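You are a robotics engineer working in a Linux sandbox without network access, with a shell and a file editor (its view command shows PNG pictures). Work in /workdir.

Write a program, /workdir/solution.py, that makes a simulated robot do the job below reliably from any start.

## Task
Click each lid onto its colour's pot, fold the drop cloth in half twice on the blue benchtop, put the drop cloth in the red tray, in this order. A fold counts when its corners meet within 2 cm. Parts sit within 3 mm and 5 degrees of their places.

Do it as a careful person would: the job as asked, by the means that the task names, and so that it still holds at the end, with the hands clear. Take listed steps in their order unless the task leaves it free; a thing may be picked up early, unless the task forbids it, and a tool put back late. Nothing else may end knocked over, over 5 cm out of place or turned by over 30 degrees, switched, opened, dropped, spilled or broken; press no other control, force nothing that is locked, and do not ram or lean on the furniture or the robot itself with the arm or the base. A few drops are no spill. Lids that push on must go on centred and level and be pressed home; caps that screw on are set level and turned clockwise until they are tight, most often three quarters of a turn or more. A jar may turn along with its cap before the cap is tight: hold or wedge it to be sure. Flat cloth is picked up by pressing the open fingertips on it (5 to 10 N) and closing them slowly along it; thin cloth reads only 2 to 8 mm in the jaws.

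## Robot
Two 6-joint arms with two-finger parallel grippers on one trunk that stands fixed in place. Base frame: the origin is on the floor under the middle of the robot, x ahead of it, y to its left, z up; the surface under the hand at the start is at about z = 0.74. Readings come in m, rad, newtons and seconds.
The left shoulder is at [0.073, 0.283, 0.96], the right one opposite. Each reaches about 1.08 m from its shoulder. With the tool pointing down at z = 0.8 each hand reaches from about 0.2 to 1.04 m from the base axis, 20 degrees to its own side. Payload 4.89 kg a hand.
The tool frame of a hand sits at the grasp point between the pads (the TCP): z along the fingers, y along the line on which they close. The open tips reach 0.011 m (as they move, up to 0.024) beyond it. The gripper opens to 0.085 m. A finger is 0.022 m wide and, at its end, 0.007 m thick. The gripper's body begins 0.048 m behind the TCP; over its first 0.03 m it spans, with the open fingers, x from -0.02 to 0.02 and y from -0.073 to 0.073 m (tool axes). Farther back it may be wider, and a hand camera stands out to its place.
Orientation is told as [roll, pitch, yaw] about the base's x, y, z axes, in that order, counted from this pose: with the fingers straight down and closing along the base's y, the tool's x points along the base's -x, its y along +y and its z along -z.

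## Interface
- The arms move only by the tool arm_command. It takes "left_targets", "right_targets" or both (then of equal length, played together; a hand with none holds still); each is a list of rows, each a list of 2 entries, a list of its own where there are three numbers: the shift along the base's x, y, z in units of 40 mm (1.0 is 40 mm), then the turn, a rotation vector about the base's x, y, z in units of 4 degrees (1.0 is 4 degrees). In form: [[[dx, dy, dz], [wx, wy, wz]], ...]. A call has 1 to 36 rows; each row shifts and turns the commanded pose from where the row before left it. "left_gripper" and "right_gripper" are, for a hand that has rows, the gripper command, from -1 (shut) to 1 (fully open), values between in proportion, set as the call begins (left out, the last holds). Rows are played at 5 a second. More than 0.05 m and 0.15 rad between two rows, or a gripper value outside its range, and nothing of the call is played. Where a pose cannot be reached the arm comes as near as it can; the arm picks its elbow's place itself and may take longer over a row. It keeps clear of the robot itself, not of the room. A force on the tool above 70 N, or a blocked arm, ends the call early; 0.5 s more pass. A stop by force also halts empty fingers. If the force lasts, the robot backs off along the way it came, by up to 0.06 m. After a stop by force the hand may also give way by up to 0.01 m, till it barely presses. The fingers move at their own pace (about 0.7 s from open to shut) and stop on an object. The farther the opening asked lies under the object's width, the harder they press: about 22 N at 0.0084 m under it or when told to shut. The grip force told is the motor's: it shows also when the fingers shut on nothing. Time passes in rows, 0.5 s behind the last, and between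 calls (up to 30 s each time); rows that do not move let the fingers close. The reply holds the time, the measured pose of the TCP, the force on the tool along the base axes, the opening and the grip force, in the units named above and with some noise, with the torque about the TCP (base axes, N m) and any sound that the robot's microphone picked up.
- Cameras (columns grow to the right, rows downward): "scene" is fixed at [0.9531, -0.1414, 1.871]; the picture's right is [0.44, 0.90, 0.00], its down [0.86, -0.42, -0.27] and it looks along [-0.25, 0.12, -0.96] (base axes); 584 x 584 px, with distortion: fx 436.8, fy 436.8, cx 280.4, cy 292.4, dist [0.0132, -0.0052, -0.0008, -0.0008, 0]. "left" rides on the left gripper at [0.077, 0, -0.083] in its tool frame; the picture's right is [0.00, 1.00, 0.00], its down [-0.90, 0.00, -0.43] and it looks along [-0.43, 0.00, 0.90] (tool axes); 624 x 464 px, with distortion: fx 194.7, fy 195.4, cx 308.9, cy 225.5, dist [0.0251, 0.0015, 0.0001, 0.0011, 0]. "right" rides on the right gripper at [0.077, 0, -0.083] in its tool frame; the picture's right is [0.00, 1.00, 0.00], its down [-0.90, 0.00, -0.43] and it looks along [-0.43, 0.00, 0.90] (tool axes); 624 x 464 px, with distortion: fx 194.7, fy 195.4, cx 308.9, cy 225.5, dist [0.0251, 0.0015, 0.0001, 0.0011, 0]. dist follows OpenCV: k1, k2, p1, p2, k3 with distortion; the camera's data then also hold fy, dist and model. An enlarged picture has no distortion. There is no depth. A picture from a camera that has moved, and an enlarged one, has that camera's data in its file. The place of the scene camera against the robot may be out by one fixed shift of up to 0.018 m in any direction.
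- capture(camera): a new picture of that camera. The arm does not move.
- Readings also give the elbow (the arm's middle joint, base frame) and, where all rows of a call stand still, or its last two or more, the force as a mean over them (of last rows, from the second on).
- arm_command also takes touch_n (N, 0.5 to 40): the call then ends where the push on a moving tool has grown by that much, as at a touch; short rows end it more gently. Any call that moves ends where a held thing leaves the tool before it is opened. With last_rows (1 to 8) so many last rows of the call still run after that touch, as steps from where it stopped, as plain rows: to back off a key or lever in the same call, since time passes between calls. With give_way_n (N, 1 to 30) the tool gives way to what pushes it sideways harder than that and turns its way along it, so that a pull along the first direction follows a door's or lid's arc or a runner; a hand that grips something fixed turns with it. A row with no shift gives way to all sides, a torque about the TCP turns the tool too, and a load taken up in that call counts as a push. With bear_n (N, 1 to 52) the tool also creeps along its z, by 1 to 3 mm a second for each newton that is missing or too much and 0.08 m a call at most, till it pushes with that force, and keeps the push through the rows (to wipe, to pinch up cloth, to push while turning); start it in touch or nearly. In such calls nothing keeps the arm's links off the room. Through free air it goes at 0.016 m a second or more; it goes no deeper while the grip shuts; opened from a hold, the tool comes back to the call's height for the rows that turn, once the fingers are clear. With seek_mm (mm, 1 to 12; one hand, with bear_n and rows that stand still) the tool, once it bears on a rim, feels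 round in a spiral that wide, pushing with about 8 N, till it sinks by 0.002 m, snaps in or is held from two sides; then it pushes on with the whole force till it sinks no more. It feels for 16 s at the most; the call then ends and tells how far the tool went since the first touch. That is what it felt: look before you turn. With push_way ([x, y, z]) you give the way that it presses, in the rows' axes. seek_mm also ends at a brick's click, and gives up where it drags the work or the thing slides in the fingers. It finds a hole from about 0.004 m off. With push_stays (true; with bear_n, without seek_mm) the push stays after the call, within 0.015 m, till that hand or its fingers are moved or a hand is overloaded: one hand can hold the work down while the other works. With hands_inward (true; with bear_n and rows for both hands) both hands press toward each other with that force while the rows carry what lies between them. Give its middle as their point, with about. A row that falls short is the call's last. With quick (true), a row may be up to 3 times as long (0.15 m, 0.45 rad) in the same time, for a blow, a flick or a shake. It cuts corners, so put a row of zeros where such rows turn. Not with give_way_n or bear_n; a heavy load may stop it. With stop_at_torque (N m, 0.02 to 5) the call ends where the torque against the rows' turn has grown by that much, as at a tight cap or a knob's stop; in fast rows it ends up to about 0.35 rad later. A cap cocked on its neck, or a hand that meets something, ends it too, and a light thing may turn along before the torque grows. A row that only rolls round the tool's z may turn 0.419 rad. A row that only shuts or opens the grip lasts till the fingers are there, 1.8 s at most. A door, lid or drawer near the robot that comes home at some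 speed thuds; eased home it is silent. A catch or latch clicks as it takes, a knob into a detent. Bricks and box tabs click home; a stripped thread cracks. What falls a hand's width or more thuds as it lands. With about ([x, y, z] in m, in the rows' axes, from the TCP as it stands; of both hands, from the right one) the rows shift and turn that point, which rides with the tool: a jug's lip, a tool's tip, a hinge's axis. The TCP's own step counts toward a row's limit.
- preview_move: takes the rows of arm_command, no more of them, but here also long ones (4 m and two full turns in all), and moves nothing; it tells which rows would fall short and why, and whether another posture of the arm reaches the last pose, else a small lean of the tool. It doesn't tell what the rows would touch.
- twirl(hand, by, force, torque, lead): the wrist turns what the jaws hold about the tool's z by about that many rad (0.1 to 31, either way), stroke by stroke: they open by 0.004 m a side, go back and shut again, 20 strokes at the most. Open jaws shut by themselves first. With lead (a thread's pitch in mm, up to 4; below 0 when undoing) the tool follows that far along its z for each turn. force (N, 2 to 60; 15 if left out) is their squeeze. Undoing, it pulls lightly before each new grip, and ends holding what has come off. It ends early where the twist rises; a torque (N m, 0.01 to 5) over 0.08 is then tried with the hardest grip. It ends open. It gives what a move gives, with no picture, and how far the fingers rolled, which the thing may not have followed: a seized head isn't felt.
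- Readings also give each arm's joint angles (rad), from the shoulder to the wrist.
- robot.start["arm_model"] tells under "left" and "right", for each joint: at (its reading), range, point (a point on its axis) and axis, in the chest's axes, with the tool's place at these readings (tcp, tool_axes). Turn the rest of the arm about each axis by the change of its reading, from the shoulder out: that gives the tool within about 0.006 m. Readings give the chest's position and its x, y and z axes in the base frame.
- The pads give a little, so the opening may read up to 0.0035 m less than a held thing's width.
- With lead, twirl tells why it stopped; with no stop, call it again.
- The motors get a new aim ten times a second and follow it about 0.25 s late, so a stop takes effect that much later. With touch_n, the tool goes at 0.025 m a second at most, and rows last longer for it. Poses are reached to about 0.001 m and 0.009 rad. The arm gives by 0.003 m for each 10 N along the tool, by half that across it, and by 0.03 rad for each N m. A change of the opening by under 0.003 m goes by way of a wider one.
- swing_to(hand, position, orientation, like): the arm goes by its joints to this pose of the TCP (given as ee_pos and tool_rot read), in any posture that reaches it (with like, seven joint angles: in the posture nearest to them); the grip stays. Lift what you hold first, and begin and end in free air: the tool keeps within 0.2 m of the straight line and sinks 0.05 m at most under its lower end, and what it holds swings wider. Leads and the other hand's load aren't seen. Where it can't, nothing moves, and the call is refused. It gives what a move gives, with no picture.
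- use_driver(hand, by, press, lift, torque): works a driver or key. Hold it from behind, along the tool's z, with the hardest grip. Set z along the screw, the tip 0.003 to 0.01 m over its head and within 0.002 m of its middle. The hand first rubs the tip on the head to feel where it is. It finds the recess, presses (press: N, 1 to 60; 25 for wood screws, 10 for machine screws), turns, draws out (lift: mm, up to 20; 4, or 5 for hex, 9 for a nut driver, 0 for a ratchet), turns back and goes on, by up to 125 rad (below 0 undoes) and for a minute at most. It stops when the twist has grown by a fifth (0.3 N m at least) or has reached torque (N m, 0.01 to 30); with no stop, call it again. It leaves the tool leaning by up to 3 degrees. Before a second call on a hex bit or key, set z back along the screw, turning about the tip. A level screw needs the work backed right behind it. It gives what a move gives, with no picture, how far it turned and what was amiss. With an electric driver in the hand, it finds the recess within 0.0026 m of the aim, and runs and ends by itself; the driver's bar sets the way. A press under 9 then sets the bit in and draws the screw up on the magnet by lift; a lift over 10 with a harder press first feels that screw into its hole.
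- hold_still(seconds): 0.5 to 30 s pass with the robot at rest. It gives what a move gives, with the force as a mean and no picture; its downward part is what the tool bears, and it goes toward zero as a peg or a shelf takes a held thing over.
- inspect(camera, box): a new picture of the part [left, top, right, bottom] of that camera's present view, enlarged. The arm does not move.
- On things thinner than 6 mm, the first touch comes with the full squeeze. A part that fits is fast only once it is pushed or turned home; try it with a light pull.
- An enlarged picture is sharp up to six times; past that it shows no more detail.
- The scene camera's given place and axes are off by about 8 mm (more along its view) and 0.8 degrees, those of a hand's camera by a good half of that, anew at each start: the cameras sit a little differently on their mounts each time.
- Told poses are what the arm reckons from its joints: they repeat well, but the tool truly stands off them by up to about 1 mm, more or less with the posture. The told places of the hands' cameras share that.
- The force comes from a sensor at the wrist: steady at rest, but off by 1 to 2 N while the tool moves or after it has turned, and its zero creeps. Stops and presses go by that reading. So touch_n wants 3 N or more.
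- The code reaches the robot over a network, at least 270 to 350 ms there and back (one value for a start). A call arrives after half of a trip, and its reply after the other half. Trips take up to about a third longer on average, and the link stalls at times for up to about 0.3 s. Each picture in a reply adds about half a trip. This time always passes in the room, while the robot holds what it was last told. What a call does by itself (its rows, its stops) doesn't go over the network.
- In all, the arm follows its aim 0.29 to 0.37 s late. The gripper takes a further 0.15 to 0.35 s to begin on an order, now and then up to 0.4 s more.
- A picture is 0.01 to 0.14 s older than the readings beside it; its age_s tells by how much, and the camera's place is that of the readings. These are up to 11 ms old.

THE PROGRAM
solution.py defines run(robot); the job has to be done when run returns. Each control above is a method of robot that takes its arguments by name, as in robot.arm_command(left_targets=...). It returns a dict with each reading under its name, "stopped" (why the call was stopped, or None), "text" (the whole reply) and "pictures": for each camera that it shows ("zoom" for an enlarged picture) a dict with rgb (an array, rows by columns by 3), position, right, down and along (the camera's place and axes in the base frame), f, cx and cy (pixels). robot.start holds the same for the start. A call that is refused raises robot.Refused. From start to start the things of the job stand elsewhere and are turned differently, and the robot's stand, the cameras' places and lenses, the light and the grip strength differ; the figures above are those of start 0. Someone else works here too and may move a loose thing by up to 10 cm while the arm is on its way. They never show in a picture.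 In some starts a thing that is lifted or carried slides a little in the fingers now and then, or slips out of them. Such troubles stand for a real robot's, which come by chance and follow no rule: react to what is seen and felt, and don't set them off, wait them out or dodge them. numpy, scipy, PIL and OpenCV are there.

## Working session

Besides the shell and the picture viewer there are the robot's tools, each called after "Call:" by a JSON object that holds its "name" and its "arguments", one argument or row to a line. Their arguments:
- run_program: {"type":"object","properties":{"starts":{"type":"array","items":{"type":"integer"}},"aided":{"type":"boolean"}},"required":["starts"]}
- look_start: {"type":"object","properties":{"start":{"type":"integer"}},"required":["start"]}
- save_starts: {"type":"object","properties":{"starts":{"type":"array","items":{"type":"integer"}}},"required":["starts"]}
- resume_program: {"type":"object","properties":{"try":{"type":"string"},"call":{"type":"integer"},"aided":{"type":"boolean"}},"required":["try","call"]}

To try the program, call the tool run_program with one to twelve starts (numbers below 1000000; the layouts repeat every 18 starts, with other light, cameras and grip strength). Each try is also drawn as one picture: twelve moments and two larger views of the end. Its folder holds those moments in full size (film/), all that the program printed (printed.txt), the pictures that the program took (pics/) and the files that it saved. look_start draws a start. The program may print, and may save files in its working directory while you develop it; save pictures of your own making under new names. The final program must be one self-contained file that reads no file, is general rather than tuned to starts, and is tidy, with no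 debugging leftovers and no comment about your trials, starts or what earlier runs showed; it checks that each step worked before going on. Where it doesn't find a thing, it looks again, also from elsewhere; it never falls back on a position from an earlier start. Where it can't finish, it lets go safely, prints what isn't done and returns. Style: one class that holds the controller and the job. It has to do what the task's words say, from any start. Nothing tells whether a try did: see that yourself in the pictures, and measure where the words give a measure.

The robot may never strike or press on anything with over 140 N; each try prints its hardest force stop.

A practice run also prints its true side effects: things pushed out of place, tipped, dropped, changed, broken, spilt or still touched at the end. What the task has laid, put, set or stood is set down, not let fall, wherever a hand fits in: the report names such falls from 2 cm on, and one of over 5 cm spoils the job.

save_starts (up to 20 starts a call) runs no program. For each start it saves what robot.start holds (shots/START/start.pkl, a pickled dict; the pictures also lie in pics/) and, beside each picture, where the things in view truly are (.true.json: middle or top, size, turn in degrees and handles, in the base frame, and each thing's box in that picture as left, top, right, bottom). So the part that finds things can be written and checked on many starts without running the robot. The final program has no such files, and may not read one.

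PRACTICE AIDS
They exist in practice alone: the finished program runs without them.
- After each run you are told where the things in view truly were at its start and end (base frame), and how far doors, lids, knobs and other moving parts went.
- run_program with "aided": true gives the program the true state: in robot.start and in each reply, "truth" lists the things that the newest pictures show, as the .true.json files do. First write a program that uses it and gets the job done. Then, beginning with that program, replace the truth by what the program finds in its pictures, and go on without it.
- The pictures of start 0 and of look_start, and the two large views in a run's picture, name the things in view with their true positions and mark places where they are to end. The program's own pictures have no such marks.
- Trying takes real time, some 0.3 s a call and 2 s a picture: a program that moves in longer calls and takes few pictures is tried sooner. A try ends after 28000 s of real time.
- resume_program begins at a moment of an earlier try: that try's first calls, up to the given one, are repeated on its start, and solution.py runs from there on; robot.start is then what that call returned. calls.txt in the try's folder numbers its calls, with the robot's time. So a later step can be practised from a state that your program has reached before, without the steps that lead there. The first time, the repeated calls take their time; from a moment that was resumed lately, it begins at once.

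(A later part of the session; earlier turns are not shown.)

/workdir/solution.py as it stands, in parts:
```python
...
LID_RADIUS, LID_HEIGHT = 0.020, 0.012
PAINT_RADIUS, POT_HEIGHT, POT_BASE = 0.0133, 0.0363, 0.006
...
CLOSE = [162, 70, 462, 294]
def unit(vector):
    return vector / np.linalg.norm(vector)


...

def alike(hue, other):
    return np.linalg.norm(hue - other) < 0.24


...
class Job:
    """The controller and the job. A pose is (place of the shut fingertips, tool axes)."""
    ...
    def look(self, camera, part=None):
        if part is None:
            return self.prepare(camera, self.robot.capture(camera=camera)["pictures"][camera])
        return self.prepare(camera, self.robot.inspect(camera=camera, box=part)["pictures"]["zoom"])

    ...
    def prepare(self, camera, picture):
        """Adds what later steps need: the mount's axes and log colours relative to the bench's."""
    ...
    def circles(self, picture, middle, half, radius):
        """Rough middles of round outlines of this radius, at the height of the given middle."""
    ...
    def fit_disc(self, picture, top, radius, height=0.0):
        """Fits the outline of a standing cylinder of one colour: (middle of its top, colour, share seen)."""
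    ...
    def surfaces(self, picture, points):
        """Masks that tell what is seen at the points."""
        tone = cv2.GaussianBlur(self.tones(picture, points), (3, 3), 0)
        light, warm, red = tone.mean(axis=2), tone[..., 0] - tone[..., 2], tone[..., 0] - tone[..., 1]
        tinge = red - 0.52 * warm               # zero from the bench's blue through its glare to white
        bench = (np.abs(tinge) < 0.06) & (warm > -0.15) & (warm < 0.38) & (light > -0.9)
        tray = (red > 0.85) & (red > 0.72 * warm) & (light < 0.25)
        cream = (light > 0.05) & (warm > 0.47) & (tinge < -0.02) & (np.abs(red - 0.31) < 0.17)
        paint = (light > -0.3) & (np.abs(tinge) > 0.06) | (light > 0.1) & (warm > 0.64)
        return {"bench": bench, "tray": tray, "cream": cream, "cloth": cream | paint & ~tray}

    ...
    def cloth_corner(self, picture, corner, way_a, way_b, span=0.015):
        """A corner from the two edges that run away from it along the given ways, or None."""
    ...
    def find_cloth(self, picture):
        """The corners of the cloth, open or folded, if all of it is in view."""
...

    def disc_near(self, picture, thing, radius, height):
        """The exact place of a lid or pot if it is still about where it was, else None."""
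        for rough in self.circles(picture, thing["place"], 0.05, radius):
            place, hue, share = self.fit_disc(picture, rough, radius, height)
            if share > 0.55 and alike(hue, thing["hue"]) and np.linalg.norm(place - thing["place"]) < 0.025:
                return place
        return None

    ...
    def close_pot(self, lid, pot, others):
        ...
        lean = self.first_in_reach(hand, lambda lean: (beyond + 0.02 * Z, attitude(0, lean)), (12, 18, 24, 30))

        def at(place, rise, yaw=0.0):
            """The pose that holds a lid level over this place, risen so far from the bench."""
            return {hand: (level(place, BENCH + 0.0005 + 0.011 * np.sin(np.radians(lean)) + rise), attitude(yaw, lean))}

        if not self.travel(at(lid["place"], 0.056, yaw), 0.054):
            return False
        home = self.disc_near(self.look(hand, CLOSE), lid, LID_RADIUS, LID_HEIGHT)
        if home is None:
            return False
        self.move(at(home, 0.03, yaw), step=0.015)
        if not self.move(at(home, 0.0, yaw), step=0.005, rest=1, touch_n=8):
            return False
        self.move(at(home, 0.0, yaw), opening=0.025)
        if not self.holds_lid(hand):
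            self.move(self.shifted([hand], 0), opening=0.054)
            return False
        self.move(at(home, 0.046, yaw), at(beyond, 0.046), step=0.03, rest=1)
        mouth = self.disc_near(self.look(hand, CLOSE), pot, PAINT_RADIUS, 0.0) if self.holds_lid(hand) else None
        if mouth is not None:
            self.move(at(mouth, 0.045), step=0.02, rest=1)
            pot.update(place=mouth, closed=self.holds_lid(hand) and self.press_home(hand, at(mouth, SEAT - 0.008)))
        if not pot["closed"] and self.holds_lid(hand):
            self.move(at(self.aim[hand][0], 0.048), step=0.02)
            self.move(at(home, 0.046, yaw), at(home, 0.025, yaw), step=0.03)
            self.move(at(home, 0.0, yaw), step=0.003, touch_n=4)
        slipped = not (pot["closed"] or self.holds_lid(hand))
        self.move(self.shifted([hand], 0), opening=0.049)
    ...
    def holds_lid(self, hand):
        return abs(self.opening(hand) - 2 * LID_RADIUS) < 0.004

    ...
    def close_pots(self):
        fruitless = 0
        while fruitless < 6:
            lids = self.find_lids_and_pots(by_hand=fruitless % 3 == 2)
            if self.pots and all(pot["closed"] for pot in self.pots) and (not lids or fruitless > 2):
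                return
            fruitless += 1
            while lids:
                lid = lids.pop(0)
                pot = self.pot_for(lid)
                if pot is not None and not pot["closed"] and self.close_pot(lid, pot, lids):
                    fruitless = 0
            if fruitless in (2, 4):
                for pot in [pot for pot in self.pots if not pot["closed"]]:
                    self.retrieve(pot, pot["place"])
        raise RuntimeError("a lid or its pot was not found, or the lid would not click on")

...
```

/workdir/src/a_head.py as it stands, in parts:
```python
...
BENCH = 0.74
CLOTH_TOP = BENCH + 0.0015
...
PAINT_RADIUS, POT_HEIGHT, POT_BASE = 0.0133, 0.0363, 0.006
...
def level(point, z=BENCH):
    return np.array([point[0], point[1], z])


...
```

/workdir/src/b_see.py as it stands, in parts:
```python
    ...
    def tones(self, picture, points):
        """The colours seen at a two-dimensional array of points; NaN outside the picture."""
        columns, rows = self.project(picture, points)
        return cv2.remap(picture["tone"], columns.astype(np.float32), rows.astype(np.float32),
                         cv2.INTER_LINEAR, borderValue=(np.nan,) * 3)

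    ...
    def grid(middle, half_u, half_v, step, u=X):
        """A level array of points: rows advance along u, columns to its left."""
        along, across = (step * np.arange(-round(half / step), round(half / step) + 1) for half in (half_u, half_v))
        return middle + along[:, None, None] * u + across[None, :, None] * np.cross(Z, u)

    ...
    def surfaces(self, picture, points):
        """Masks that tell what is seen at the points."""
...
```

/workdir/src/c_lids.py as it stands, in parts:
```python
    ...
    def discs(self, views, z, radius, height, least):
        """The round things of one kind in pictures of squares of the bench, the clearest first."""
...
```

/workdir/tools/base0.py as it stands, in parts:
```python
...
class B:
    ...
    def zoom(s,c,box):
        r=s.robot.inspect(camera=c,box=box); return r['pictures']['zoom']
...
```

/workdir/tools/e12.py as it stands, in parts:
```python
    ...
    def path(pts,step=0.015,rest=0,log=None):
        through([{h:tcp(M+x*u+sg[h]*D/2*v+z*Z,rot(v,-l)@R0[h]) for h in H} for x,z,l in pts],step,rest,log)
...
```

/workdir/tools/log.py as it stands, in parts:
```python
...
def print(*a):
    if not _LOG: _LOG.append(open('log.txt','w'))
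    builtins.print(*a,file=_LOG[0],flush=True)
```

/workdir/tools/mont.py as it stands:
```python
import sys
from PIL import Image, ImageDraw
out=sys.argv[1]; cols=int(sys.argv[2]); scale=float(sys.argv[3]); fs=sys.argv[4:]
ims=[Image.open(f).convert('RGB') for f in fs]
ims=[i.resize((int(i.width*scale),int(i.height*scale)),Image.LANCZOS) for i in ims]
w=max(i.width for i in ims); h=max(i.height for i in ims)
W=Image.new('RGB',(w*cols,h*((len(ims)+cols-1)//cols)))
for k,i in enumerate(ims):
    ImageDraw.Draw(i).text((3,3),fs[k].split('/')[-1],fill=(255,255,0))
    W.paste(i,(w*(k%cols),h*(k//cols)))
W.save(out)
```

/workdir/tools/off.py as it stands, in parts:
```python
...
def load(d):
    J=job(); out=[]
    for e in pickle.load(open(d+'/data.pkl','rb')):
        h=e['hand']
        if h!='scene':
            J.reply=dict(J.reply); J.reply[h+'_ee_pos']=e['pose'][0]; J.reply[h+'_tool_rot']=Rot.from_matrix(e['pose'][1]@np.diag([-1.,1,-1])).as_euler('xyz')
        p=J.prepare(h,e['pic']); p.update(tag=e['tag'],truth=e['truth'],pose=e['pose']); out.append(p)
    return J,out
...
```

View /workdir/runs/084_start4017/film.png

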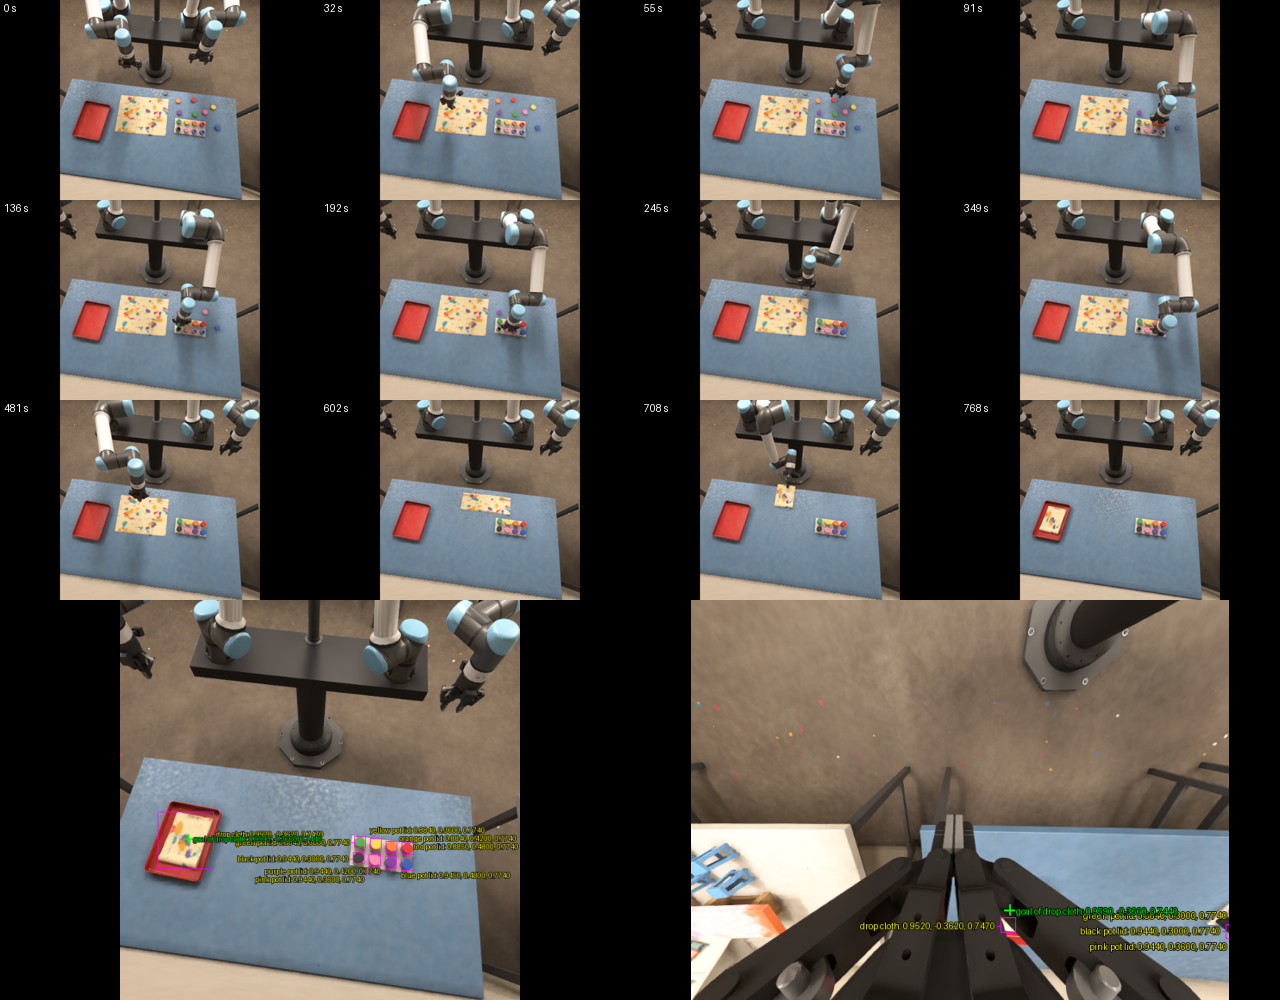

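```bash
cd /workdir && cat > /tmp/d.py <<'E'
import sys, json, cv2, numpy as np
sys.path.insert(0,'/workdir')
from solution import *
D='runs/084_start4017/pics/'
J=Job.__new__(Job); J.mount_error={c:np.zeros(6) for c in('scene','left','right')}; J.pose=lambda h:(0,np.eye(3))
def pic(n,cam):
    j=json.load(open(D+'%03d_zoom.json'%n)); j={k:np.array(v) if isinstance(v,list) else v for k,v in j.items()}
    j.setdefault('f',j.get('fx')); j['rgb']=cv2.imread(D+'%03d_zoom.png'%n)[...,::-1]; return J.prepare(cam,j)
def show(n,cam,at,r,h):
    p=pic(n,cam)
    for c in J.circles(p,np.array(at),0.035,r)[:1]:
        pl,hue,sh=J.fit_disc(p,c,r,h); print(n,cam,'lid' if h else 'pot',pl.round(3),hue.round(2),round(sh,2))
for n in(34,35,153,154,160): show(n,'scene',[.658,.166,.752],LID_RADIUS,LID_HEIGHT); show(n,'scene',[.944,.3,.776],PAINT_RADIUS,0)
for n in(150,157,164,281,284): show(n,'left',[.658,.166,.752],LID_RADIUS,LID_HEIGHT)
for n in(278,290): show(n,'left',[.944,.3,.776],PAINT_RADIUS,0)
E
./py /tmp/d.py; ./py tools/mont.py /tmp/m.png 4 0.55 runs/084_start4017/pics/{154,157,175,178}_zoom.png
```

```text
34 scene lid [0.666 0.163 0.752] [-0.24 -0.01  0.25] 0.5
34 scene pot [0.962 0.289 0.776] [-0.07 -0.05  0.12] 1.0
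35 scene lid [0.666 0.162 0.752] [-0.24 -0.01  0.24] 0.47
35 scene pot [0.962 0.289 0.776] [-0.07 -0.04  0.12] 1.0
153 scene lid [0.666 0.163 0.752] [-0.24 -0.01  0.25] 0.52
153 scene pot [0.961 0.294 0.776] [-0.07 -0.05  0.12] 1.0
154 scene lid [0.666 0.162 0.752] [-0.24 -0.    0.24] 0.5
154 scene pot [0.961 0.294 0.776] [-0.07 -0.05  0.12] 1.0
160 scene lid [0.666 0.162 0.752] [-0.24 -0.01  0.25] 0.47
160 scene pot [0.961 0.294 0.776] [-0.07 -0.05  0.12] 1.0
150 left lid [0.656 0.166 0.752] [-0.04 -0.03  0.08] 1.0
157 left lid [0.656 0.166 0.752] [-0.04 -0.03  0.07] 0.99
164 left lid [0.657 0.166 0.752] [-0.04 -0.03  0.08] 1.0
281 left lid [0.66  0.168 0.752] [-0.09 -0.03  0.12] 0.94
284 left lid [0.657 0.166 0.752] [-0.04 -0.04  0.08] 0.97
278 left pot [0.941 0.301 0.776] [-0.03 -0.03  0.05] 1.0
290 left pot [0.944 0.299 0.776] [-0.05 -0.04  0.09] 1.0
```

View /tmp/m.png

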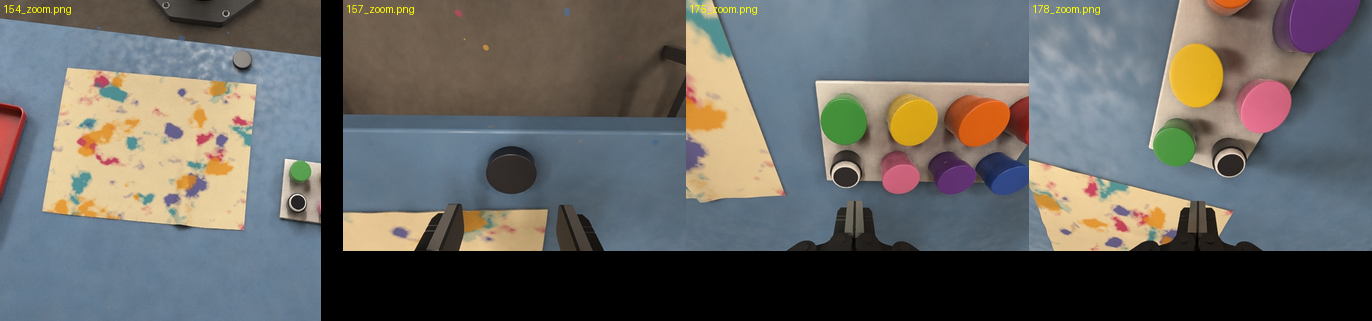

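```bash
cd /workdir && ls runs/084_start4017/pics/*.png | awk -F/ '{print $NF}' | tail -14 | tr '\n' ' '; for d in runs/07[23]_* runs/08[34]_*; do echo -n "${d##*start}:$(ls $d/pics/*_left.png $d/pics/*_right.png | wc -l) "; done; ./py tools/mont.py /tmp/m.png 3 0.7 runs/084_start4017/pics/352_zoom.png $(ls runs/084_start4017/pics/3[56]*_{left,right}.png 2>/dev/null | head -1)
```

```text
321_zoom.png 330_zoom.png 352_zoom.png 358_left.png 363_zoom.png 369_left.png 374_zoom.png 386_left.png 401_zoom.png 411_zoom.png 422_right.png 436_zoom.png 445_zoom.png 447_scene.png 2012:6 2013:6 2014:6 2015:6 2016:6 2017:6 2018:6 2019:6 2020:6 2021:6 2022:6 2023:6 2024:6 2025:6 2026:6 2027:6 2028:6 2029:6 3000:6 3001:6 3002:6 3003:6 3004:6 3005:6 4000:6 4001:6 4002:6 4003:6 4004:6 4005:6 4006:6 4007:7 4008:6 4009:6 4010:6 4011:6 4012:6 4013:6 4014:6 4015:6 4016:6 4017:7 
```

View /tmp/m.png

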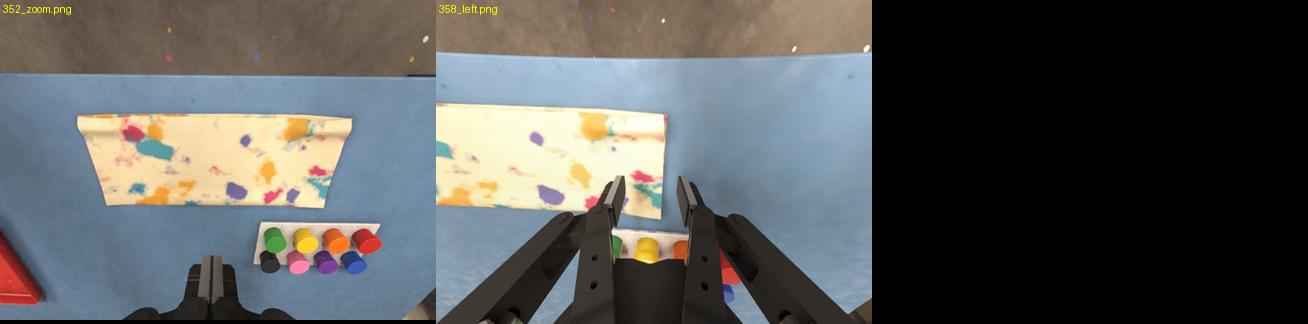

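```bash
cd /workdir && cat > /tmp/d2.py <<'E'
import sys, json, cv2, glob, numpy as np
sys.path.insert(0,'/workdir')
from solution import *
J=Job.__new__(Job); J.mount_error={c:np.zeros(6) for c in('scene','left','right')}; J.pose=lambda h:(0,np.eye(3))
def pic(f,cam):
    j=json.load(open(f[:-3]+'json')); j={k:np.array(v) if isinstance(v,list) else v for k,v in j.items()}
    j.setdefault('f',j.get('fx')); j['rgb']=cv2.imread(f)[...,::-1]; return J.prepare(cam,j)
J.bench=np.array([[.575,-.8,.74],[.575,.7,.74],[1.3,.7,.74],[1.3,-.8,.74]])
for d in sorted(glob.glob('runs/08[34]_*')):
    fs=sorted(glob.glob(d+'/pics/*.png'))
    hs=[i for i,f in enumerate(fs) if f.endswith(('left.png','right.png'))][4:]
    i=[i for i in hs if fs[i-1].endswith('zoom.png')][0] if d.endswith('4017') else None
    hs=[i for i,f in enumerate(fs) if f.endswith(('left.png','right.png')) and fs[i-1].endswith('zoom.png')]
    out=[]
    for i in hs[1:-1]:
        C=J.find_cloth(pic(fs[i-1],'left')); c,b,a=C[[1,0,2]]
        s=J.cloth_corner(pic(fs[i],'left'),c,unit(b-c),unit(a-c))
        out.append((fs[i].split('/')[-1][:5],None if s is None else (1000*(s-c))[:2].round().tolist(),(1000*np.linalg.norm(C-np.roll(C,1,0),axis=1)).round().tolist()))
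    print(d[-4:],*out)
E
./py /tmp/d2.py
```

```text
4000 ('180_l', [-5.0, 10.0], [295.0, 392.0, 294.0, 384.0]) ('208_r', [1.0, 1.0], [148.0, 395.0, 149.0, 396.0])
4001 ('175_l', [4.0, -0.0], [306.0, 405.0, 303.0, 396.0]) ('203_r', [2.0, -1.0], [153.0, 407.0, 153.0, 410.0])
4002 ('177_l', [2.0, -7.0], [302.0, 401.0, 302.0, 392.0]) ('205_r', [1.0, -6.0], [149.0, 405.0, 153.0, 407.0])
4003 ('180_l', [-1.0, 1.0], [298.0, 393.0, 296.0, 385.0]) ('231_l', [0.0, -5.0], [151.0, 400.0, 151.0, 401.0])
4004 ('176_l', [-2.0, 1.0], [298.0, 395.0, 299.0, 387.0]) ('204_r', [1.0, -3.0], [148.0, 400.0, 152.0, 401.0])
4005 ('200_l', [-1.0, 5.0], [293.0, 389.0, 294.0, 382.0]) ('229_r', [-4.0, -0.0], [147.0, 391.0, 148.0, 394.0])
4006 ('181_l', [3.0, 7.0], [292.0, 387.0, 292.0, 380.0]) ('235_l', [-1.0, -1.0], [149.0, 394.0, 148.0, 396.0])
4007 ('176_l', [10.0, -2.0], [294.0, 391.0, 295.0, 381.0]) ('226_l', None, [144.0, 395.0, 149.0, 396.0]) ('237_l', None, [144.0, 395.0, 149.0, 396.0]) ('254_l', None, [144.0, 395.0, 149.0, 395.0])
4008 ('176_l', [-3.0, -3.0], [304.0, 402.0, 304.0, 395.0]) ('205_r', [1.0, -5.0], [151.0, 406.0, 154.0, 408.0])
4009 ('176_l', [6.0, 11.0], [299.0, 396.0, 295.0, 386.0]) ('204_r', [1.0, 4.0], [149.0, 397.0, 149.0, 399.0])
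4010 ('298_r', [-1.0, -0.0], [150.0, 397.0, 149.0, 399.0])
4011 ('204_r', [2.0, -3.0], [151.0, 406.0, 153.0, 408.0])
4012 ('187_l', [-6.0, 5.0], [294.0, 391.0, 291.0, 380.0]) ('215_r', [1.0, 4.0], [147.0, 392.0, 148.0, 394.0])
4013 ('209_l', [-8.0, 5.0], [290.0, 384.0, 289.0, 376.0]) ('237_r', [-2.0, 3.0], [144.0, 386.0, 146.0, 388.0])
4014 ('183_l', [2.0, -8.0], [301.0, 401.0, 301.0, 391.0]) ('211_r', [-0.0, -3.0], [151.0, 404.0, 152.0, 405.0])
4015 ('175_l', [-0.0, 3.0], [293.0, 390.0, 294.0, 381.0]) ('203_r', [0.0, 0.0], [147.0, 392.0, 149.0, 394.0])
4016 ('207_l', [6.0, -9.0], [296.0, 394.0, 296.0, 385.0]) ('237_r', [0.0, 0.0], [148.0, 397.0, 149.0, 399.0])
4017 ('358_l', None, [148.0, 400.0, 152.0, 400.0]) ('369_l', None, [148.0, 399.0, 152.0, 401.0]) ('386_l', None, [149.0, 399.0, 152.0, 400.0])
```

```bash
cd /workdir && sed -n '1,/^J.bench=/p' /tmp/d2.py > /tmp/d3.py && cat >> /tmp/d3.py <<'E'
np.set_printoptions(linewidth=200,precision=2,suppress=True)
for d,n in(('runs/084_start4017','358'),('runs/083_start4007','226')):
    fs=sorted(glob.glob(d+'/pics/*.png')); i=[k for k,f in enumerate(fs) if n+'_left' in f][0]
    C=J.find_cloth(pic(fs[i-1],'left')); c,b,a=C[[1,0,2]]; p=pic(fs[i],'left')
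    wa,wb=unit(b-c),unit(a-c)
    print('ref',np.exp(np.log(cv2.GaussianBlur(p['rgb'].astype(np.float32),(0,0),.6)+8)-p['tone'])[0,0]-8)
    for inward,along in((wa,wb),(wb,wa)):
        P=J.grid(level(c,CLOTH_TOP)+.04*along,.02,.03,.001,-inward)
        print(J.surfaces(p,P)['cloth'].mean(axis=1)[::3])
        t=np.median(J.tones(p,P)[:10],axis=(0,1)); rgb=np.median(J.tones(dict(p,tone=p['rgb'].astype(np.float32)),P)[:10],axis=(0,1))
        print(' rgb',rgb,'light %.2f warm %.2f red %.2f tinge %.3f'%(t.mean(),t[0]-t[2],t[0]-t[1],t[0]-t[1]-.52*(t[0]-t[2])))
E
./py /tmp/d3.py
```

```text
ref [133.02 154.97 173.04]
[0.25 0.26 0.26 0.28 0.28 0.25 0.05 0.   0.   0.   0.   0.   0.   0.  ]
 rgb [252.67 252.55 221.35] light 0.44 warm 0.38 red 0.14 tinge -0.051
[0.21 0.15 0.1  0.13 0.28 0.48 0.18 0.   0.   0.   0.   0.   0.   0.  ]
 rgb [253.55 254.   234.69] light 0.46 warm 0.32 red 0.14 tinge -0.026
ref [117.99 141.1  162.82]
[0.28 0.28 0.3  0.3  0.34 0.46 0.   0.   0.   0.   0.   0.   0.   0.  ]
 rgb [227.08 224.22 196.67] light 0.42 warm 0.44 red 0.18 tinge -0.050
[0.26 0.7  0.13 0.   0.   0.   0.   0.   0.   0.   0.   0.   0.   0.  ]
 rgb [226.5  219.48 186.03] light 0.39 warm 0.49 red 0.20 tinge -0.056
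```

```bash
cd /workdir && python3 - <<'E'
import glob
def sub(old,new):
    hit=[p for p in glob.glob('src/*.py') if old in open(p).read()]; assert len(hit)==1,(old,hit)
    s=open(hit[0]).read(); assert s.count(old)==1; open(hit[0],'w').write(s.replace(old,new))
sub('''        return {"bench": bench, "tray": tray, "cream": cream, "cloth": cream | paint & ~tray}''',
'''        ceiling = np.percentile(picture["tone"][::4, ::4, 0], 99)
        overexposed = (tone[..., 0] > ceiling - 0.12) & (light > 0.35) & (tinge < -0.015)
        return {"bench": bench & ~overexposed, "tray": tray, "cream": cream, "cloth": cream | overexposed | paint & ~tray}''')
sub('self.disc_near(self.look(hand, CLOSE), lid, LID_RADIUS, LID_HEIGHT)','self.disc_near(self.look(hand, CLOSE), lid["place"], pot["hue"], LID_RADIUS, LID_HEIGHT)')
sub('''        mouth = self.disc_near(self.look(hand, CLOSE), pot, PAINT_RADIUS, 0.0) if self.holds_lid(hand) else None
        if mouth is not None:''','''        mouth = self.disc_near(self.look(hand, CLOSE), pot["place"], pot["hue"], PAINT_RADIUS, 0.0)
        if mouth is not None and self.holds_lid(hand):''')
sub('''    def disc_near(self, picture, thing, radius, height):
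        """The exact place of a lid or pot if it is still about where it was, else None."""
        for rough in self.circles(picture, thing["place"], 0.05, radius):
            place, hue, share = self.fit_disc(picture, rough, radius, height)
            if share > 0.55 and alike(hue, thing["hue"]) and np.linalg.norm(place - thing["place"]) < 0.025:''',
'''    def disc_near(self, picture, last_place, colour, radius, height):
        """The exact place of a lid or pot of this colour if it is still about where it was, else None."""
        for rough in self.circles(picture, last_place, 0.05, radius):
            place, hue, share = self.fit_disc(picture, rough, radius, height)
            if share > 0.55 and alike(hue, colour) and np.linalg.norm(place - last_place) < 0.025:''')
sub('''def alike(hue, other):
    return np.linalg.norm(hue - other) < 0.24''','''def alike(hue, other):
    """Whether two hues are close, or both so faint that they are black with some sheen."""
    return np.linalg.norm(hue - other) < 0.24 or max(np.linalg.norm(hue), np.linalg.norm(other)) < 0.4''')
sub('by_hand=fruitless % 3 == 2','by_hand=fruitless % 2 == 1')
E
./mk; cp solution.py keep/final_v4.py; rm -rf keep/src_v4; cp -r src keep/src_v4
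sed -n '1,/^J.bench=/p' /tmp/d2.py > /tmp/d4.py && cat >> /tmp/d4.py <<'E'
sys.path.insert(0,'/workdir/keep'); import final_v3
O=final_v3.Job.__new__(final_v3.Job); O.__dict__.update(J.__dict__)
worst=[];n=0;cs=[]
for d in sorted(glob.glob('runs/08[34]_*')+glob.glob('runs/07[23]_*')):
    fs=sorted(glob.glob(d+'/pics/*.png'))
    hs=[i for i,f in enumerate(fs) if f.endswith(('left.png','right.png')) and fs[i-1].endswith('zoom.png')]
    for f in [f for f in fs[:3] if 'scene' in f]+[f for f in fs[hs[0]-1:] if 'zoom' in f][-9:]:
        p=pic(f,'left'); a,b=J.find_cloth(p),O.find_cloth(p)
        if a is not None: n+=1; worst.append((round(1000*np.abs(a-b).max(),1),f[-22:]))
    for i in hs:
        C=J.find_cloth(pic(fs[i-1],'left'))
        if C is None or abs(np.linalg.norm(C[0]-C[1])-.4)>.03: continue
        c,b,a=C[[1,0,2]]; p=pic(fs[i],'left')
        s,o=(K.cloth_corner(p,c,unit(b-c),unit(a-c)) for K in(J,O))
        if (s is None) or (o is None) or np.abs(s-o).max()>0.0015: cs.append((d[-4:],fs[i].split('/')[-1][:5],*[None if x is None else (1000*(x-c))[:2].round().tolist() for x in(s,o)]))
print(n,sorted(worst)[-4:]); print(*cs,sep='\n')
E
./py /tmp/d4.py
```

```text
1074 solution.py
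111 [(np.float64(2.0), '005/pics/000_scene.png'), (np.float64(2.0), '017/pics/000_scene.png'), (np.float64(2.0), '017/pics/000_scene.png'), (np.float64(2.0), '021/pics/000_scene.png')]
('3004', '176_l', [5.0, -13.0], None)
('4007', '176_l', [8.0, -1.0], [10.0, -2.0])
('4007', '226_l', [13.0, -5.0], None)
('4007', '237_l', [13.0, -5.0], None)
('4007', '254_l', None, None)
('4017', '358_l', [0.0, -3.0], None)
('4017', '369_l', [1.0, -3.0], None)
('4017', '386_l', None, None)
```

```bash
cd /workdir && sed -n '1,/^J.bench=/p' /tmp/d2.py > /tmp/d5.py && cat >> /tmp/d5.py <<'E'
odd=[];n=0;strong=[]
for d in sorted(glob.glob('runs/08[34]_*')+glob.glob('runs/07[23]_*')):
    fs=[f for f in sorted(glob.glob(d+'/pics/*zoom.png')) if json.load(open(f[:-3]+'json'))['position'][2]>1.12][1:]
    for f in fs[:2]+fs[-2:]+[f for f in fs if json.load(open(f[:-3]+'json'))['position'][2]<1.2]:
        p=pic(f,'scene'); h,w=p['rgb'].shape[:2]
        ray=p['along']+p['right']*(w/2-p['cx'])/p['f']+p['down']*(h/2-p['cy'])/p['f']
        mid=p['position']+ray*(0.74-p['position'][2])/ray[2]; n+=1
        for kind,args in(('pot',(BENCH+POT_HEIGHT,PAINT_RADIUS,0.,.7)),('lid',(BENCH+LID_HEIGHT,LID_RADIUS,LID_HEIGHT,.45))):
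            for t in J.discs([(p,mid)],*args):
                m=np.linalg.norm(t['hue'])
                if m<0.6 and np.linalg.norm(t['hue']-[-.05,-.04,.09])>0.2: odd.append((f[-22:-9],kind,t['place'][:2].round(2).tolist(),t['hue'].round(2).tolist(),round(float(t['share']),2)))
print(n,len(odd)); print(*odd[:12],sep='\n')
E
./py /tmp/d5.py
```

```text
170 0
```

Call:
{"name": "run_program", "arguments": {
  "starts": [4007,4017,5012,5013,5014,5015,5016,5017]
}}

```text
start 4007: the program ran to its end; ended at 507 s after 255 calls; force stops 0; side effects: none; picture: runs/085_start4007/film.png
truly, at the start (base frame, m): red pot lid middle [0.76, 0.223, 0.746], turned 19.0 degrees; orange pot lid middle [0.807, 0.299, 0.746], turned -18.0 degrees; yellow pot lid middle [0.677, 0.225, 0.746], turned -80.0 degrees; green pot lid middle [0.687, 0.435, 0.746], turned -104.0 degrees; blue pot lid middle [0.664, 0.297, 0.746], turned -4.0 degrees; purple pot lid middle [0.744, 0.308, 0.746], turned -179.0 degrees; pink pot lid middle [0.785, 0.443, 0.746], turned -18.0 degrees; black pot lid middle [0.789, 0.529, 0.746], turned 45.0 degrees; drop cloth middle [0.85, -0.028, 0.741], its own corners [[0.687, 0.16, 0.741], [0.715, -0.236, 0.741], [1.011, -0.212, 0.741], [0.984, 0.174, 0.741]], 100% lying open; blue benchtop top [0.985, 0.0, 0.74], turned 0.0 degrees; cloth tray top [0.845, -0.408, 0.744], turned -114.0 degrees
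truly, at the end (base frame, m): red pot lid middle [0.885, 0.429, 0.774], turned 20.0 degrees; orange pot lid middle [0.886, 0.369, 0.774], turned -19.0 degrees; yellow pot lid middle [0.886, 0.309, 0.774], turned -79.0 degrees; green pot lid middle [0.886, 0.249, 0.774], turned -103.0 degrees; blue pot lid middle [0.945, 0.429, 0.774], turned -4.0 degrees; purple pot lid middle [0.946, 0.369, 0.774], turned -179.0 degrees; pink pot lid middle [0.946, 0.309, 0.774], turned -18.0 degrees; black pot lid middle [0.946, 0.249, 0.774], turned 48.0 degrees; drop cloth middle [0.847, -0.398, 0.747], its own corners [[0.787, -0.294, 0.748], [0.787, -0.294, 0.747], [0.785, -0.298, 0.745], [0.793, -0.297, 0.751]], 26% lying open; blue benchtop top [0.985, 0.0, 0.74], turned 0.0 degrees; cloth tray top [0.845, -0.408, 0.744], turned -114.0 degrees
The lids are on, and the cloth lies folded twice in the tray.

start 4017: the program ran to its end; ended at 502 s after 256 calls; force stops 0; side effects: none; picture: runs/085_start4017/film.png
truly, at the start (base frame, m): red pot lid middle [0.689, 0.402, 0.746], turned 82.0 degrees; orange pot lid middle [0.714, 0.278, 0.746], turned -178.0 degrees; yellow pot lid middle [0.73, 0.563, 0.746], turned 91.0 degrees; green pot lid middle [0.81, 0.42, 0.746], turned 16.0 degrees; blue pot lid middle [0.893, 0.595, 0.746], turned 149.0 degrees; purple pot lid middle [0.81, 0.294, 0.746], turned 0.0 degrees; pink pot lid middle [0.78, 0.498, 0.746], turned -158.0 degrees; black pot lid middle [0.658, 0.166, 0.746], turned 108.0 degrees; drop cloth middle [0.863, 0.008, 0.741], its own corners [[0.706, 0.201, 0.741], [0.721, -0.196, 0.741], [1.018, -0.181, 0.741], [1.003, 0.206, 0.741]], 100% lying open; blue benchtop top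 [0.985, 0.05, 0.74], turned 0.0 degrees; cloth tray top [0.959, -0.366, 0.744], turned -94.0 degrees
truly, at the end (base frame, m): red pot lid middle [0.886, 0.48, 0.774], turned 82.0 degrees; orange pot lid middle [0.886, 0.42, 0.774], turned -177.0 degrees; yellow pot lid middle [0.886, 0.36, 0.774], turned 91.0 degrees; green pot lid middle [0.886, 0.3, 0.774], turned 16.0 degrees; blue pot lid middle [0.946, 0.48, 0.774], turned 150.0 degrees; purple pot lid middle [0.946, 0.42, 0.774], turned 0.0 degrees; pink pot lid middle [0.946, 0.36, 0.774], turned -156.0 degrees; black pot lid middle [0.946, 0.3, 0.774], turned 108.0 degrees; drop cloth middle [0.958, -0.364, 0.748], its own corners [[0.864, -0.288, 0.749], [0.873, -0.282, 0.746], [0.871, -0.286, 0.745], [0.87, -0.286, 0.752]], 26% lying open; blue benchtop top [0.985, 0.05, 0.74], turned 0.0 degrees; cloth tray top [0.959, -0.366, 0.744], turned -94.0 degrees
The lids are on, and the cloth lies folded twice in the tray.

start 5012: the program ran to its end; ended at 463 s after 242 calls; force stops 0; side effects: none; picture: runs/085_start5012/film.png
truly, at the start (base frame, m): red pot lid middle [0.75, 0.335, 0.746], turned 8.0 degrees; orange pot lid middle [0.667, 0.346, 0.746], turned 110.0 degrees; yellow pot lid middle [0.639, 0.487, 0.746], turned -50.0 degrees; green pot lid middle [0.744, 0.454, 0.746], turned 30.0 degrees; blue pot lid middle [0.719, 0.536, 0.746], turned 115.0 degrees; purple pot lid middle [0.684, 0.255, 0.746], turned 57.0 degrees; pink pot lid middle [0.924, 0.596, 0.746], turned 174.0 degrees; black pot lid middle [0.599, 0.23, 0.746], turned 4.0 degrees; drop cloth middle [0.764, 0.006, 0.741], its own corners [[0.602, 0.194, 0.741], [0.628, -0.202,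 0.741], [0.925, -0.178, 0.741], [0.898, 0.208, 0.741]], 100% lying open; blue benchtop top [0.935, 0.05, 0.74], turned 0.0 degrees; cloth tray top [0.785, -0.374, 0.744], turned -104.0 degrees
truly, at the end (base frame, m): red pot lid middle [0.837, 0.472, 0.774], turned 7.0 degrees; orange pot lid middle [0.837, 0.412, 0.774], turned 110.0 degrees; yellow pot lid middle [0.836, 0.352, 0.774], turned -54.0 degrees; green pot lid middle [0.836, 0.292, 0.774], turned 29.0 degrees; blue pot lid middle [0.897, 0.472, 0.774], turned 115.0 degrees; purple pot lid middle [0.897, 0.412, 0.774], turned 56.0 degrees; pink pot lid middle [0.896, 0.352, 0.774], turned 174.0 degrees; black pot lid middle [0.896, 0.292, 0.774], turned 44.0 degrees; drop cloth middle [0.782, -0.363, 0.747], its own corners [[0.705, -0.271, 0.748], [0.705, -0.272, 0.746], [0.706, -0.275, 0.745], [0.711, -0.273, 0.751]], 26% lying open; blue benchtop top [0.935, 0.05, 0.74], turned 0.0 degrees; cloth tray top [0.786, -0.374, 0.744], turned -104.0 degrees
The lids are on, and the cloth lies folded twice in the tray.

start 5013: the program ran to its end; ended at 499 s after 265 calls; force stops 0; side effects: none; picture: runs/085_start5013/film.png
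truly, at the start (base frame, m): red pot lid middle [0.739, 0.282, 0.746], turned 44.0 degrees; orange pot lid middle [0.662, 0.086, 0.746], turned -109.0 degrees; yellow pot lid middle [0.607, 0.192, 0.746], turned 15.0 degrees; green pot lid middle [0.834, 0.391, 0.746], turned 146.0 degrees; blue pot lid middle [0.638, 0.279, 0.746], turned -44.0 degrees; purple pot lid middle [0.764, 0.169, 0.746], turned 1.0 degrees; pink pot lid middle [0.751, 0.443, 0.746], turned 40.0 degrees; black pot lid middle [0.751, 0.08, 0.746], turned -91.0 degrees; drop cloth middle [0.82, -0.191, 0.741], its own corners [[0.651, -0.009, 0.741], [0.692, -0.404, 0.741], [0.987, -0.37, 0.741], [0.947, 0.016, 0.741]], 100% lying open; blue benchtop top [0.935, -0.15, 0.74], turned 0.0 degrees; cloth tray top [0.876, -0.541, 0.744], turned -86.0 degrees
truly, at the end (base frame, m): red pot lid middle [0.837, 0.271, 0.774], turned 45.0 degrees; orange pot lid middle [0.837, 0.211, 0.774], turned -109.0 degrees; yellow pot lid middle [0.838, 0.151, 0.774], turned 16.0 degrees; green pot lid middle [0.838, 0.091, 0.774], turned -116.0 degrees; blue pot lid middle [0.897, 0.271, 0.774], turned -43.0 degrees; purple pot lid middle [0.897, 0.211, 0.774], turned 2.0 degrees; pink pot lid middle [0.898, 0.151, 0.774], turned 48.0 degrees; black pot lid middle [0.898, 0.091, 0.774], turned -90.0 degrees; drop cloth middle [0.87, -0.538, 0.747], its own corners [[0.768, -0.478, 0.749], [0.77, -0.472, 0.747], [0.771, -0.475, 0.745], [0.774, -0.475, 0.753]], 26% lying open; blue benchtop top [0.935, -0.15, 0.74], turned 0.0 degrees; cloth tray top [0.876, -0.541, 0.744], turned -86.0 degrees
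Looking again, since a lid slipped out of the fingers.
The lids are on, and the cloth lies folded twice in the tray.

start 5014: the program ran to its end; ended at 569 s after 294 calls; force stops 0; side effects: none; picture: runs/085_start5014/film.png
truly, at the start (base frame, m): red pot lid middle [0.843, 0.256, 0.746], turned -10.0 degrees; orange pot lid middle [0.772, 0.198, 0.746], turned -2.0 degrees; yellow pot lid middle [0.763, 0.435, 0.746], turned -83.0 degrees; green pot lid middle [0.847, 0.441, 0.746], turned 105.0 degrees; blue pot lid middle [0.959, 0.529, 0.746], turned -135.0 degrees; purple pot lid middle [0.711, 0.19, 0.746], turned -4.0 degrees; pink pot lid middle [0.739, 0.508, 0.746], turned -122.0 degrees; black pot lid middle [0.864, 0.357, 0.746], turned -118.0 degrees; drop cloth middle [0.917, -0.023, 0.741], its own corners [[0.755, 0.166, 0.741], [0.78, -0.23, 0.741], [1.077, -0.208, 0.741], [1.052, 0.179, 0.741]], 100% lying open; blue benchtop top [1.035, 0.0, 0.74], turned 0.0 degrees; cloth tray top [0.886, -0.409, 0.744], turned -81.0 degrees; paint pot set middle [0.965, 0.335, 0.758], turned -90.0 degrees
truly, at the end (base frame, m): red pot lid middle [0.934, 0.427, 0.774], turned -10.0 degrees; orange pot lid middle [0.935, 0.367, 0.774], turned 47.0 degrees; yellow pot lid middle [0.935, 0.307, 0.774], turned -82.0 degrees; green pot lid middle [0.935, 0.247, 0.774], turned 105.0 degrees; blue pot lid middle [0.994, 0.428, 0.774], turned -134.0 degrees; purple pot lid middle [0.995, 0.368, 0.774], turned -4.0 degrees; pink pot lid middle [0.995, 0.308, 0.774], turned -122.0 degrees; black pot lid middle [0.995, 0.248, 0.774], turned -118.0 degrees; drop cloth middle [0.88, -0.408, 0.747], its own corners [[0.774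, -0.354, 0.748], [0.775, -0.351, 0.746], [0.776, -0.355, 0.745], [0.778, -0.354, 0.753]], 26% lying open; blue benchtop top [1.035, 0.0, 0.74], turned 0.0 degrees; cloth tray top [0.886, -0.409, 0.744], turned -81.0 degrees
Looking again, since a lid slipped out of the fingers.
The lids are on, and the cloth lies folded twice in the tray.

start 5015: the program ran to its end; ended at 508 s after 255 calls; force stops 0; side effects: none; picture: runs/085_start5015/film.png
truly, at the start (base frame, m): red pot lid middle [0.76, 0.223, 0.746], turned 19.0 degrees; orange pot lid middle [0.807, 0.299, 0.746], turned -18.0 degrees; yellow pot lid middle [0.677, 0.225, 0.746], turned -80.0 degrees; green pot lid middle [0.687, 0.435, 0.746], turned -104.0 degrees; blue pot lid middle [0.664, 0.297, 0.746], turned -4.0 degrees; purple pot lid middle [0.744, 0.308, 0.746], turned -179.0 degrees; pink pot lid middle [0.785, 0.443, 0.746], turned -18.0 degrees; black pot lid middle [0.789, 0.529, 0.746], turned 45.0 degrees; drop cloth middle [0.85, -0.028, 0.741], its own corners [[0.687, 0.16, 0.741], [0.715, -0.236, 0.741], [1.011, -0.212, 0.741], [0.984, 0.174, 0.741]], 100% lying open; blue benchtop top [0.985, 0.0, 0.74], turned 0.0 degrees; cloth tray top [0.845, -0.408, 0.744], turned -114.0 degrees
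truly, at the end (base frame, m): red pot lid middle [0.888, 0.427, 0.774], turned 20.0 degrees; orange pot lid middle [0.888, 0.367, 0.774], turned -18.0 degrees; yellow pot lid middle [0.889, 0.307, 0.774], turned -78.0 degrees; green pot lid middle [0.889, 0.247, 0.774], turned -103.0 degrees; blue pot lid middle [0.948, 0.427, 0.774], turned -4.0 degrees; purple pot lid middle [0.948, 0.367, 0.774], turned -179.0 degrees; pink pot lid middle [0.949, 0.307, 0.774], turned -17.0 degrees; black pot lid middle [0.949, 0.247, 0.774], turned 45.0 degrees; drop cloth middle [0.839, -0.403, 0.748], its own corners [[0.774, -0.305, 0.751], [0.782, -0.297, 0.747], [0.779, -0.298, 0.745], [0.781, -0.306, 0.754]], 27% lying open; blue benchtop top [0.985, 0.0, 0.74], turned 0.0 degrees; cloth tray top [0.845, -0.408, 0.744], turned -114.0 degrees
The lids are on, and the cloth lies folded twice in the tray.

start 5016: the program ran to its end; ended at 430 s after 233 calls; force stops 0; side effects: none; picture: runs/085_start5016/film.png
truly, at the start (base frame, m): red pot lid middle [0.695, 0.322, 0.746], turned -108.0 degrees; orange pot lid middle [0.636, 0.142, 0.746], turned -159.0 degrees; yellow pot lid middle [0.665, 0.409, 0.746], turned -71.0 degrees; green pot lid middle [0.711, 0.251, 0.746], turned -22.0 degrees; blue pot lid middle [0.634, 0.214, 0.746], turned 66.0 degrees; purple pot lid middle [0.71, 0.105, 0.746], turned -48.0 degrees; pink pot lid middle [0.93, 0.445, 0.746], turned 13.0 degrees; black pot lid middle [0.63, 0.28, 0.746], turned -4.0 degrees; drop cloth middle [0.764, -0.133, 0.741], its own corners [[0.592, 0.047, 0.741], [0.639, -0.348, 0.741], [0.934, -0.309, 0.741], [0.887, 0.076, 0.741]], 100% lying open; blue benchtop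 top [0.935, -0.1, 0.74], turned 0.0 degrees; cloth tray top [0.875, -0.538, 0.744], turned -99.0 degrees; paint pot set middle [0.865, 0.235, 0.758], turned -90.0 degrees
truly, at the end (base frame, m): red pot lid middle [0.835, 0.32, 0.774], turned -119.0 degrees; orange pot lid middle [0.835, 0.26, 0.774], turned -158.0 degrees; yellow pot lid middle [0.836, 0.2, 0.774], turned -71.0 degrees; green pot lid middle [0.836, 0.14, 0.774], turned -23.0 degrees; blue pot lid middle [0.895, 0.32, 0.774], turned 67.0 degrees; purple pot lid middle [0.895, 0.26, 0.774], turned -47.0 degrees; pink pot lid middle [0.896, 0.2, 0.774], turned 14.0 degrees; black pot lid middle [0.896, 0.14, 0.774], turned 46.0 degrees; drop cloth middle [0.873, -0.533, 0.747], its own corners [[0.789, -0.449, 0.749], [0.791, -0.445, 0.746], [0.79, -0.449, 0.745], [0.794, -0.449, 0.751]], 26% lying open; blue benchtop top [0.935, -0.1, 0.74], turned 0.0 degrees; cloth tray top [0.875, -0.538, 0.744], turned -99.0 degrees
The lids are on, and the cloth lies folded twice in the tray.

start 5017: the program ran to its end; ended at 464 s after 244 calls; force stops 0; side effects: none; picture: runs/085_start5017/film.png
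truly, at the start (base frame, m): red pot lid middle [0.615, 0.26, 0.746], turned -79.0 degrees; orange pot lid middle [0.63, 0.364, 0.746], turned -10.0 degrees; yellow pot lid middle [0.632, 0.433, 0.746], turned 131.0 degrees; green pot lid middle [0.631, 0.529, 0.746], turned 51.0 degrees; blue pot lid middle [0.739, 0.294, 0.746], turned -99.0 degrees; purple pot lid middle [0.707, 0.2, 0.746], turned 118.0 degrees; pink pot lid middle [0.727, 0.376, 0.746], turned -140.0 degrees; black pot lid middle [0.775, 0.532, 0.746], turned 120.0 degrees; drop cloth middle [0.786, -0.043, 0.741], its own corners [[0.622, 0.144, 0.741], [0.652, -0.252, 0.741], [0.948, -0.227, 0.741], [0.919, 0.16, 0.741]], 100% lying open; blue benchtop top [0.935, 0.0, 0.74], turned 0.0 degrees; cloth tray top [0.896, -0.389, 0.744], turned -111.0 degrees; paint pot set middle [0.865, 0.335, 0.758], turned -90.0 degrees; red tray middle [0.896, -0.389, 0.755], turned -111.0 degrees
truly, at the end (base frame, m): red pot lid middle [0.834, 0.429, 0.774], turned -79.0 degrees; orange pot lid middle [0.834, 0.369, 0.774], turned 30.0 degrees; yellow pot lid middle [0.833, 0.309, 0.774], turned 132.0 degrees; green pot lid middle [0.833, 0.249, 0.774], turned 51.0 degrees; blue pot lid middle [0.894, 0.428, 0.774], turned -99.0 degrees; purple pot lid middle [0.894, 0.368, 0.774], turned 118.0 degrees; pink pot lid middle [0.893, 0.308, 0.774], turned -141.0 degrees; black pot lid middle [0.893, 0.248, 0.774], turned 120.0 degrees; drop cloth middle [0.89, -0.384, 0.747], its own corners [[0.823, -0.285, 0.75], [0.829, -0.281, 0.746], [0.826, -0.284, 0.745], [0.828, -0.287, 0.752]], 27% lying open; blue benchtop top [0.935, 0.0, 0.74], turned 0.0 degrees; cloth tray top [0.896, -0.389, 0.744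], turned -111.0 degrees
The lids are on, and the cloth lies folded twice in the tray.
```

```bash
cd /workdir && cmp solution.py keep/final_v4.py && echo same && wc -l solution.py && ls runs | tail -10
```

```text
same
1074 solution.py
084_start4016
084_start4017
085_start4007
085_start4017
085_start5012
085_start5013
085_start5014
085_start5015
085_start5016
085_start5017
```

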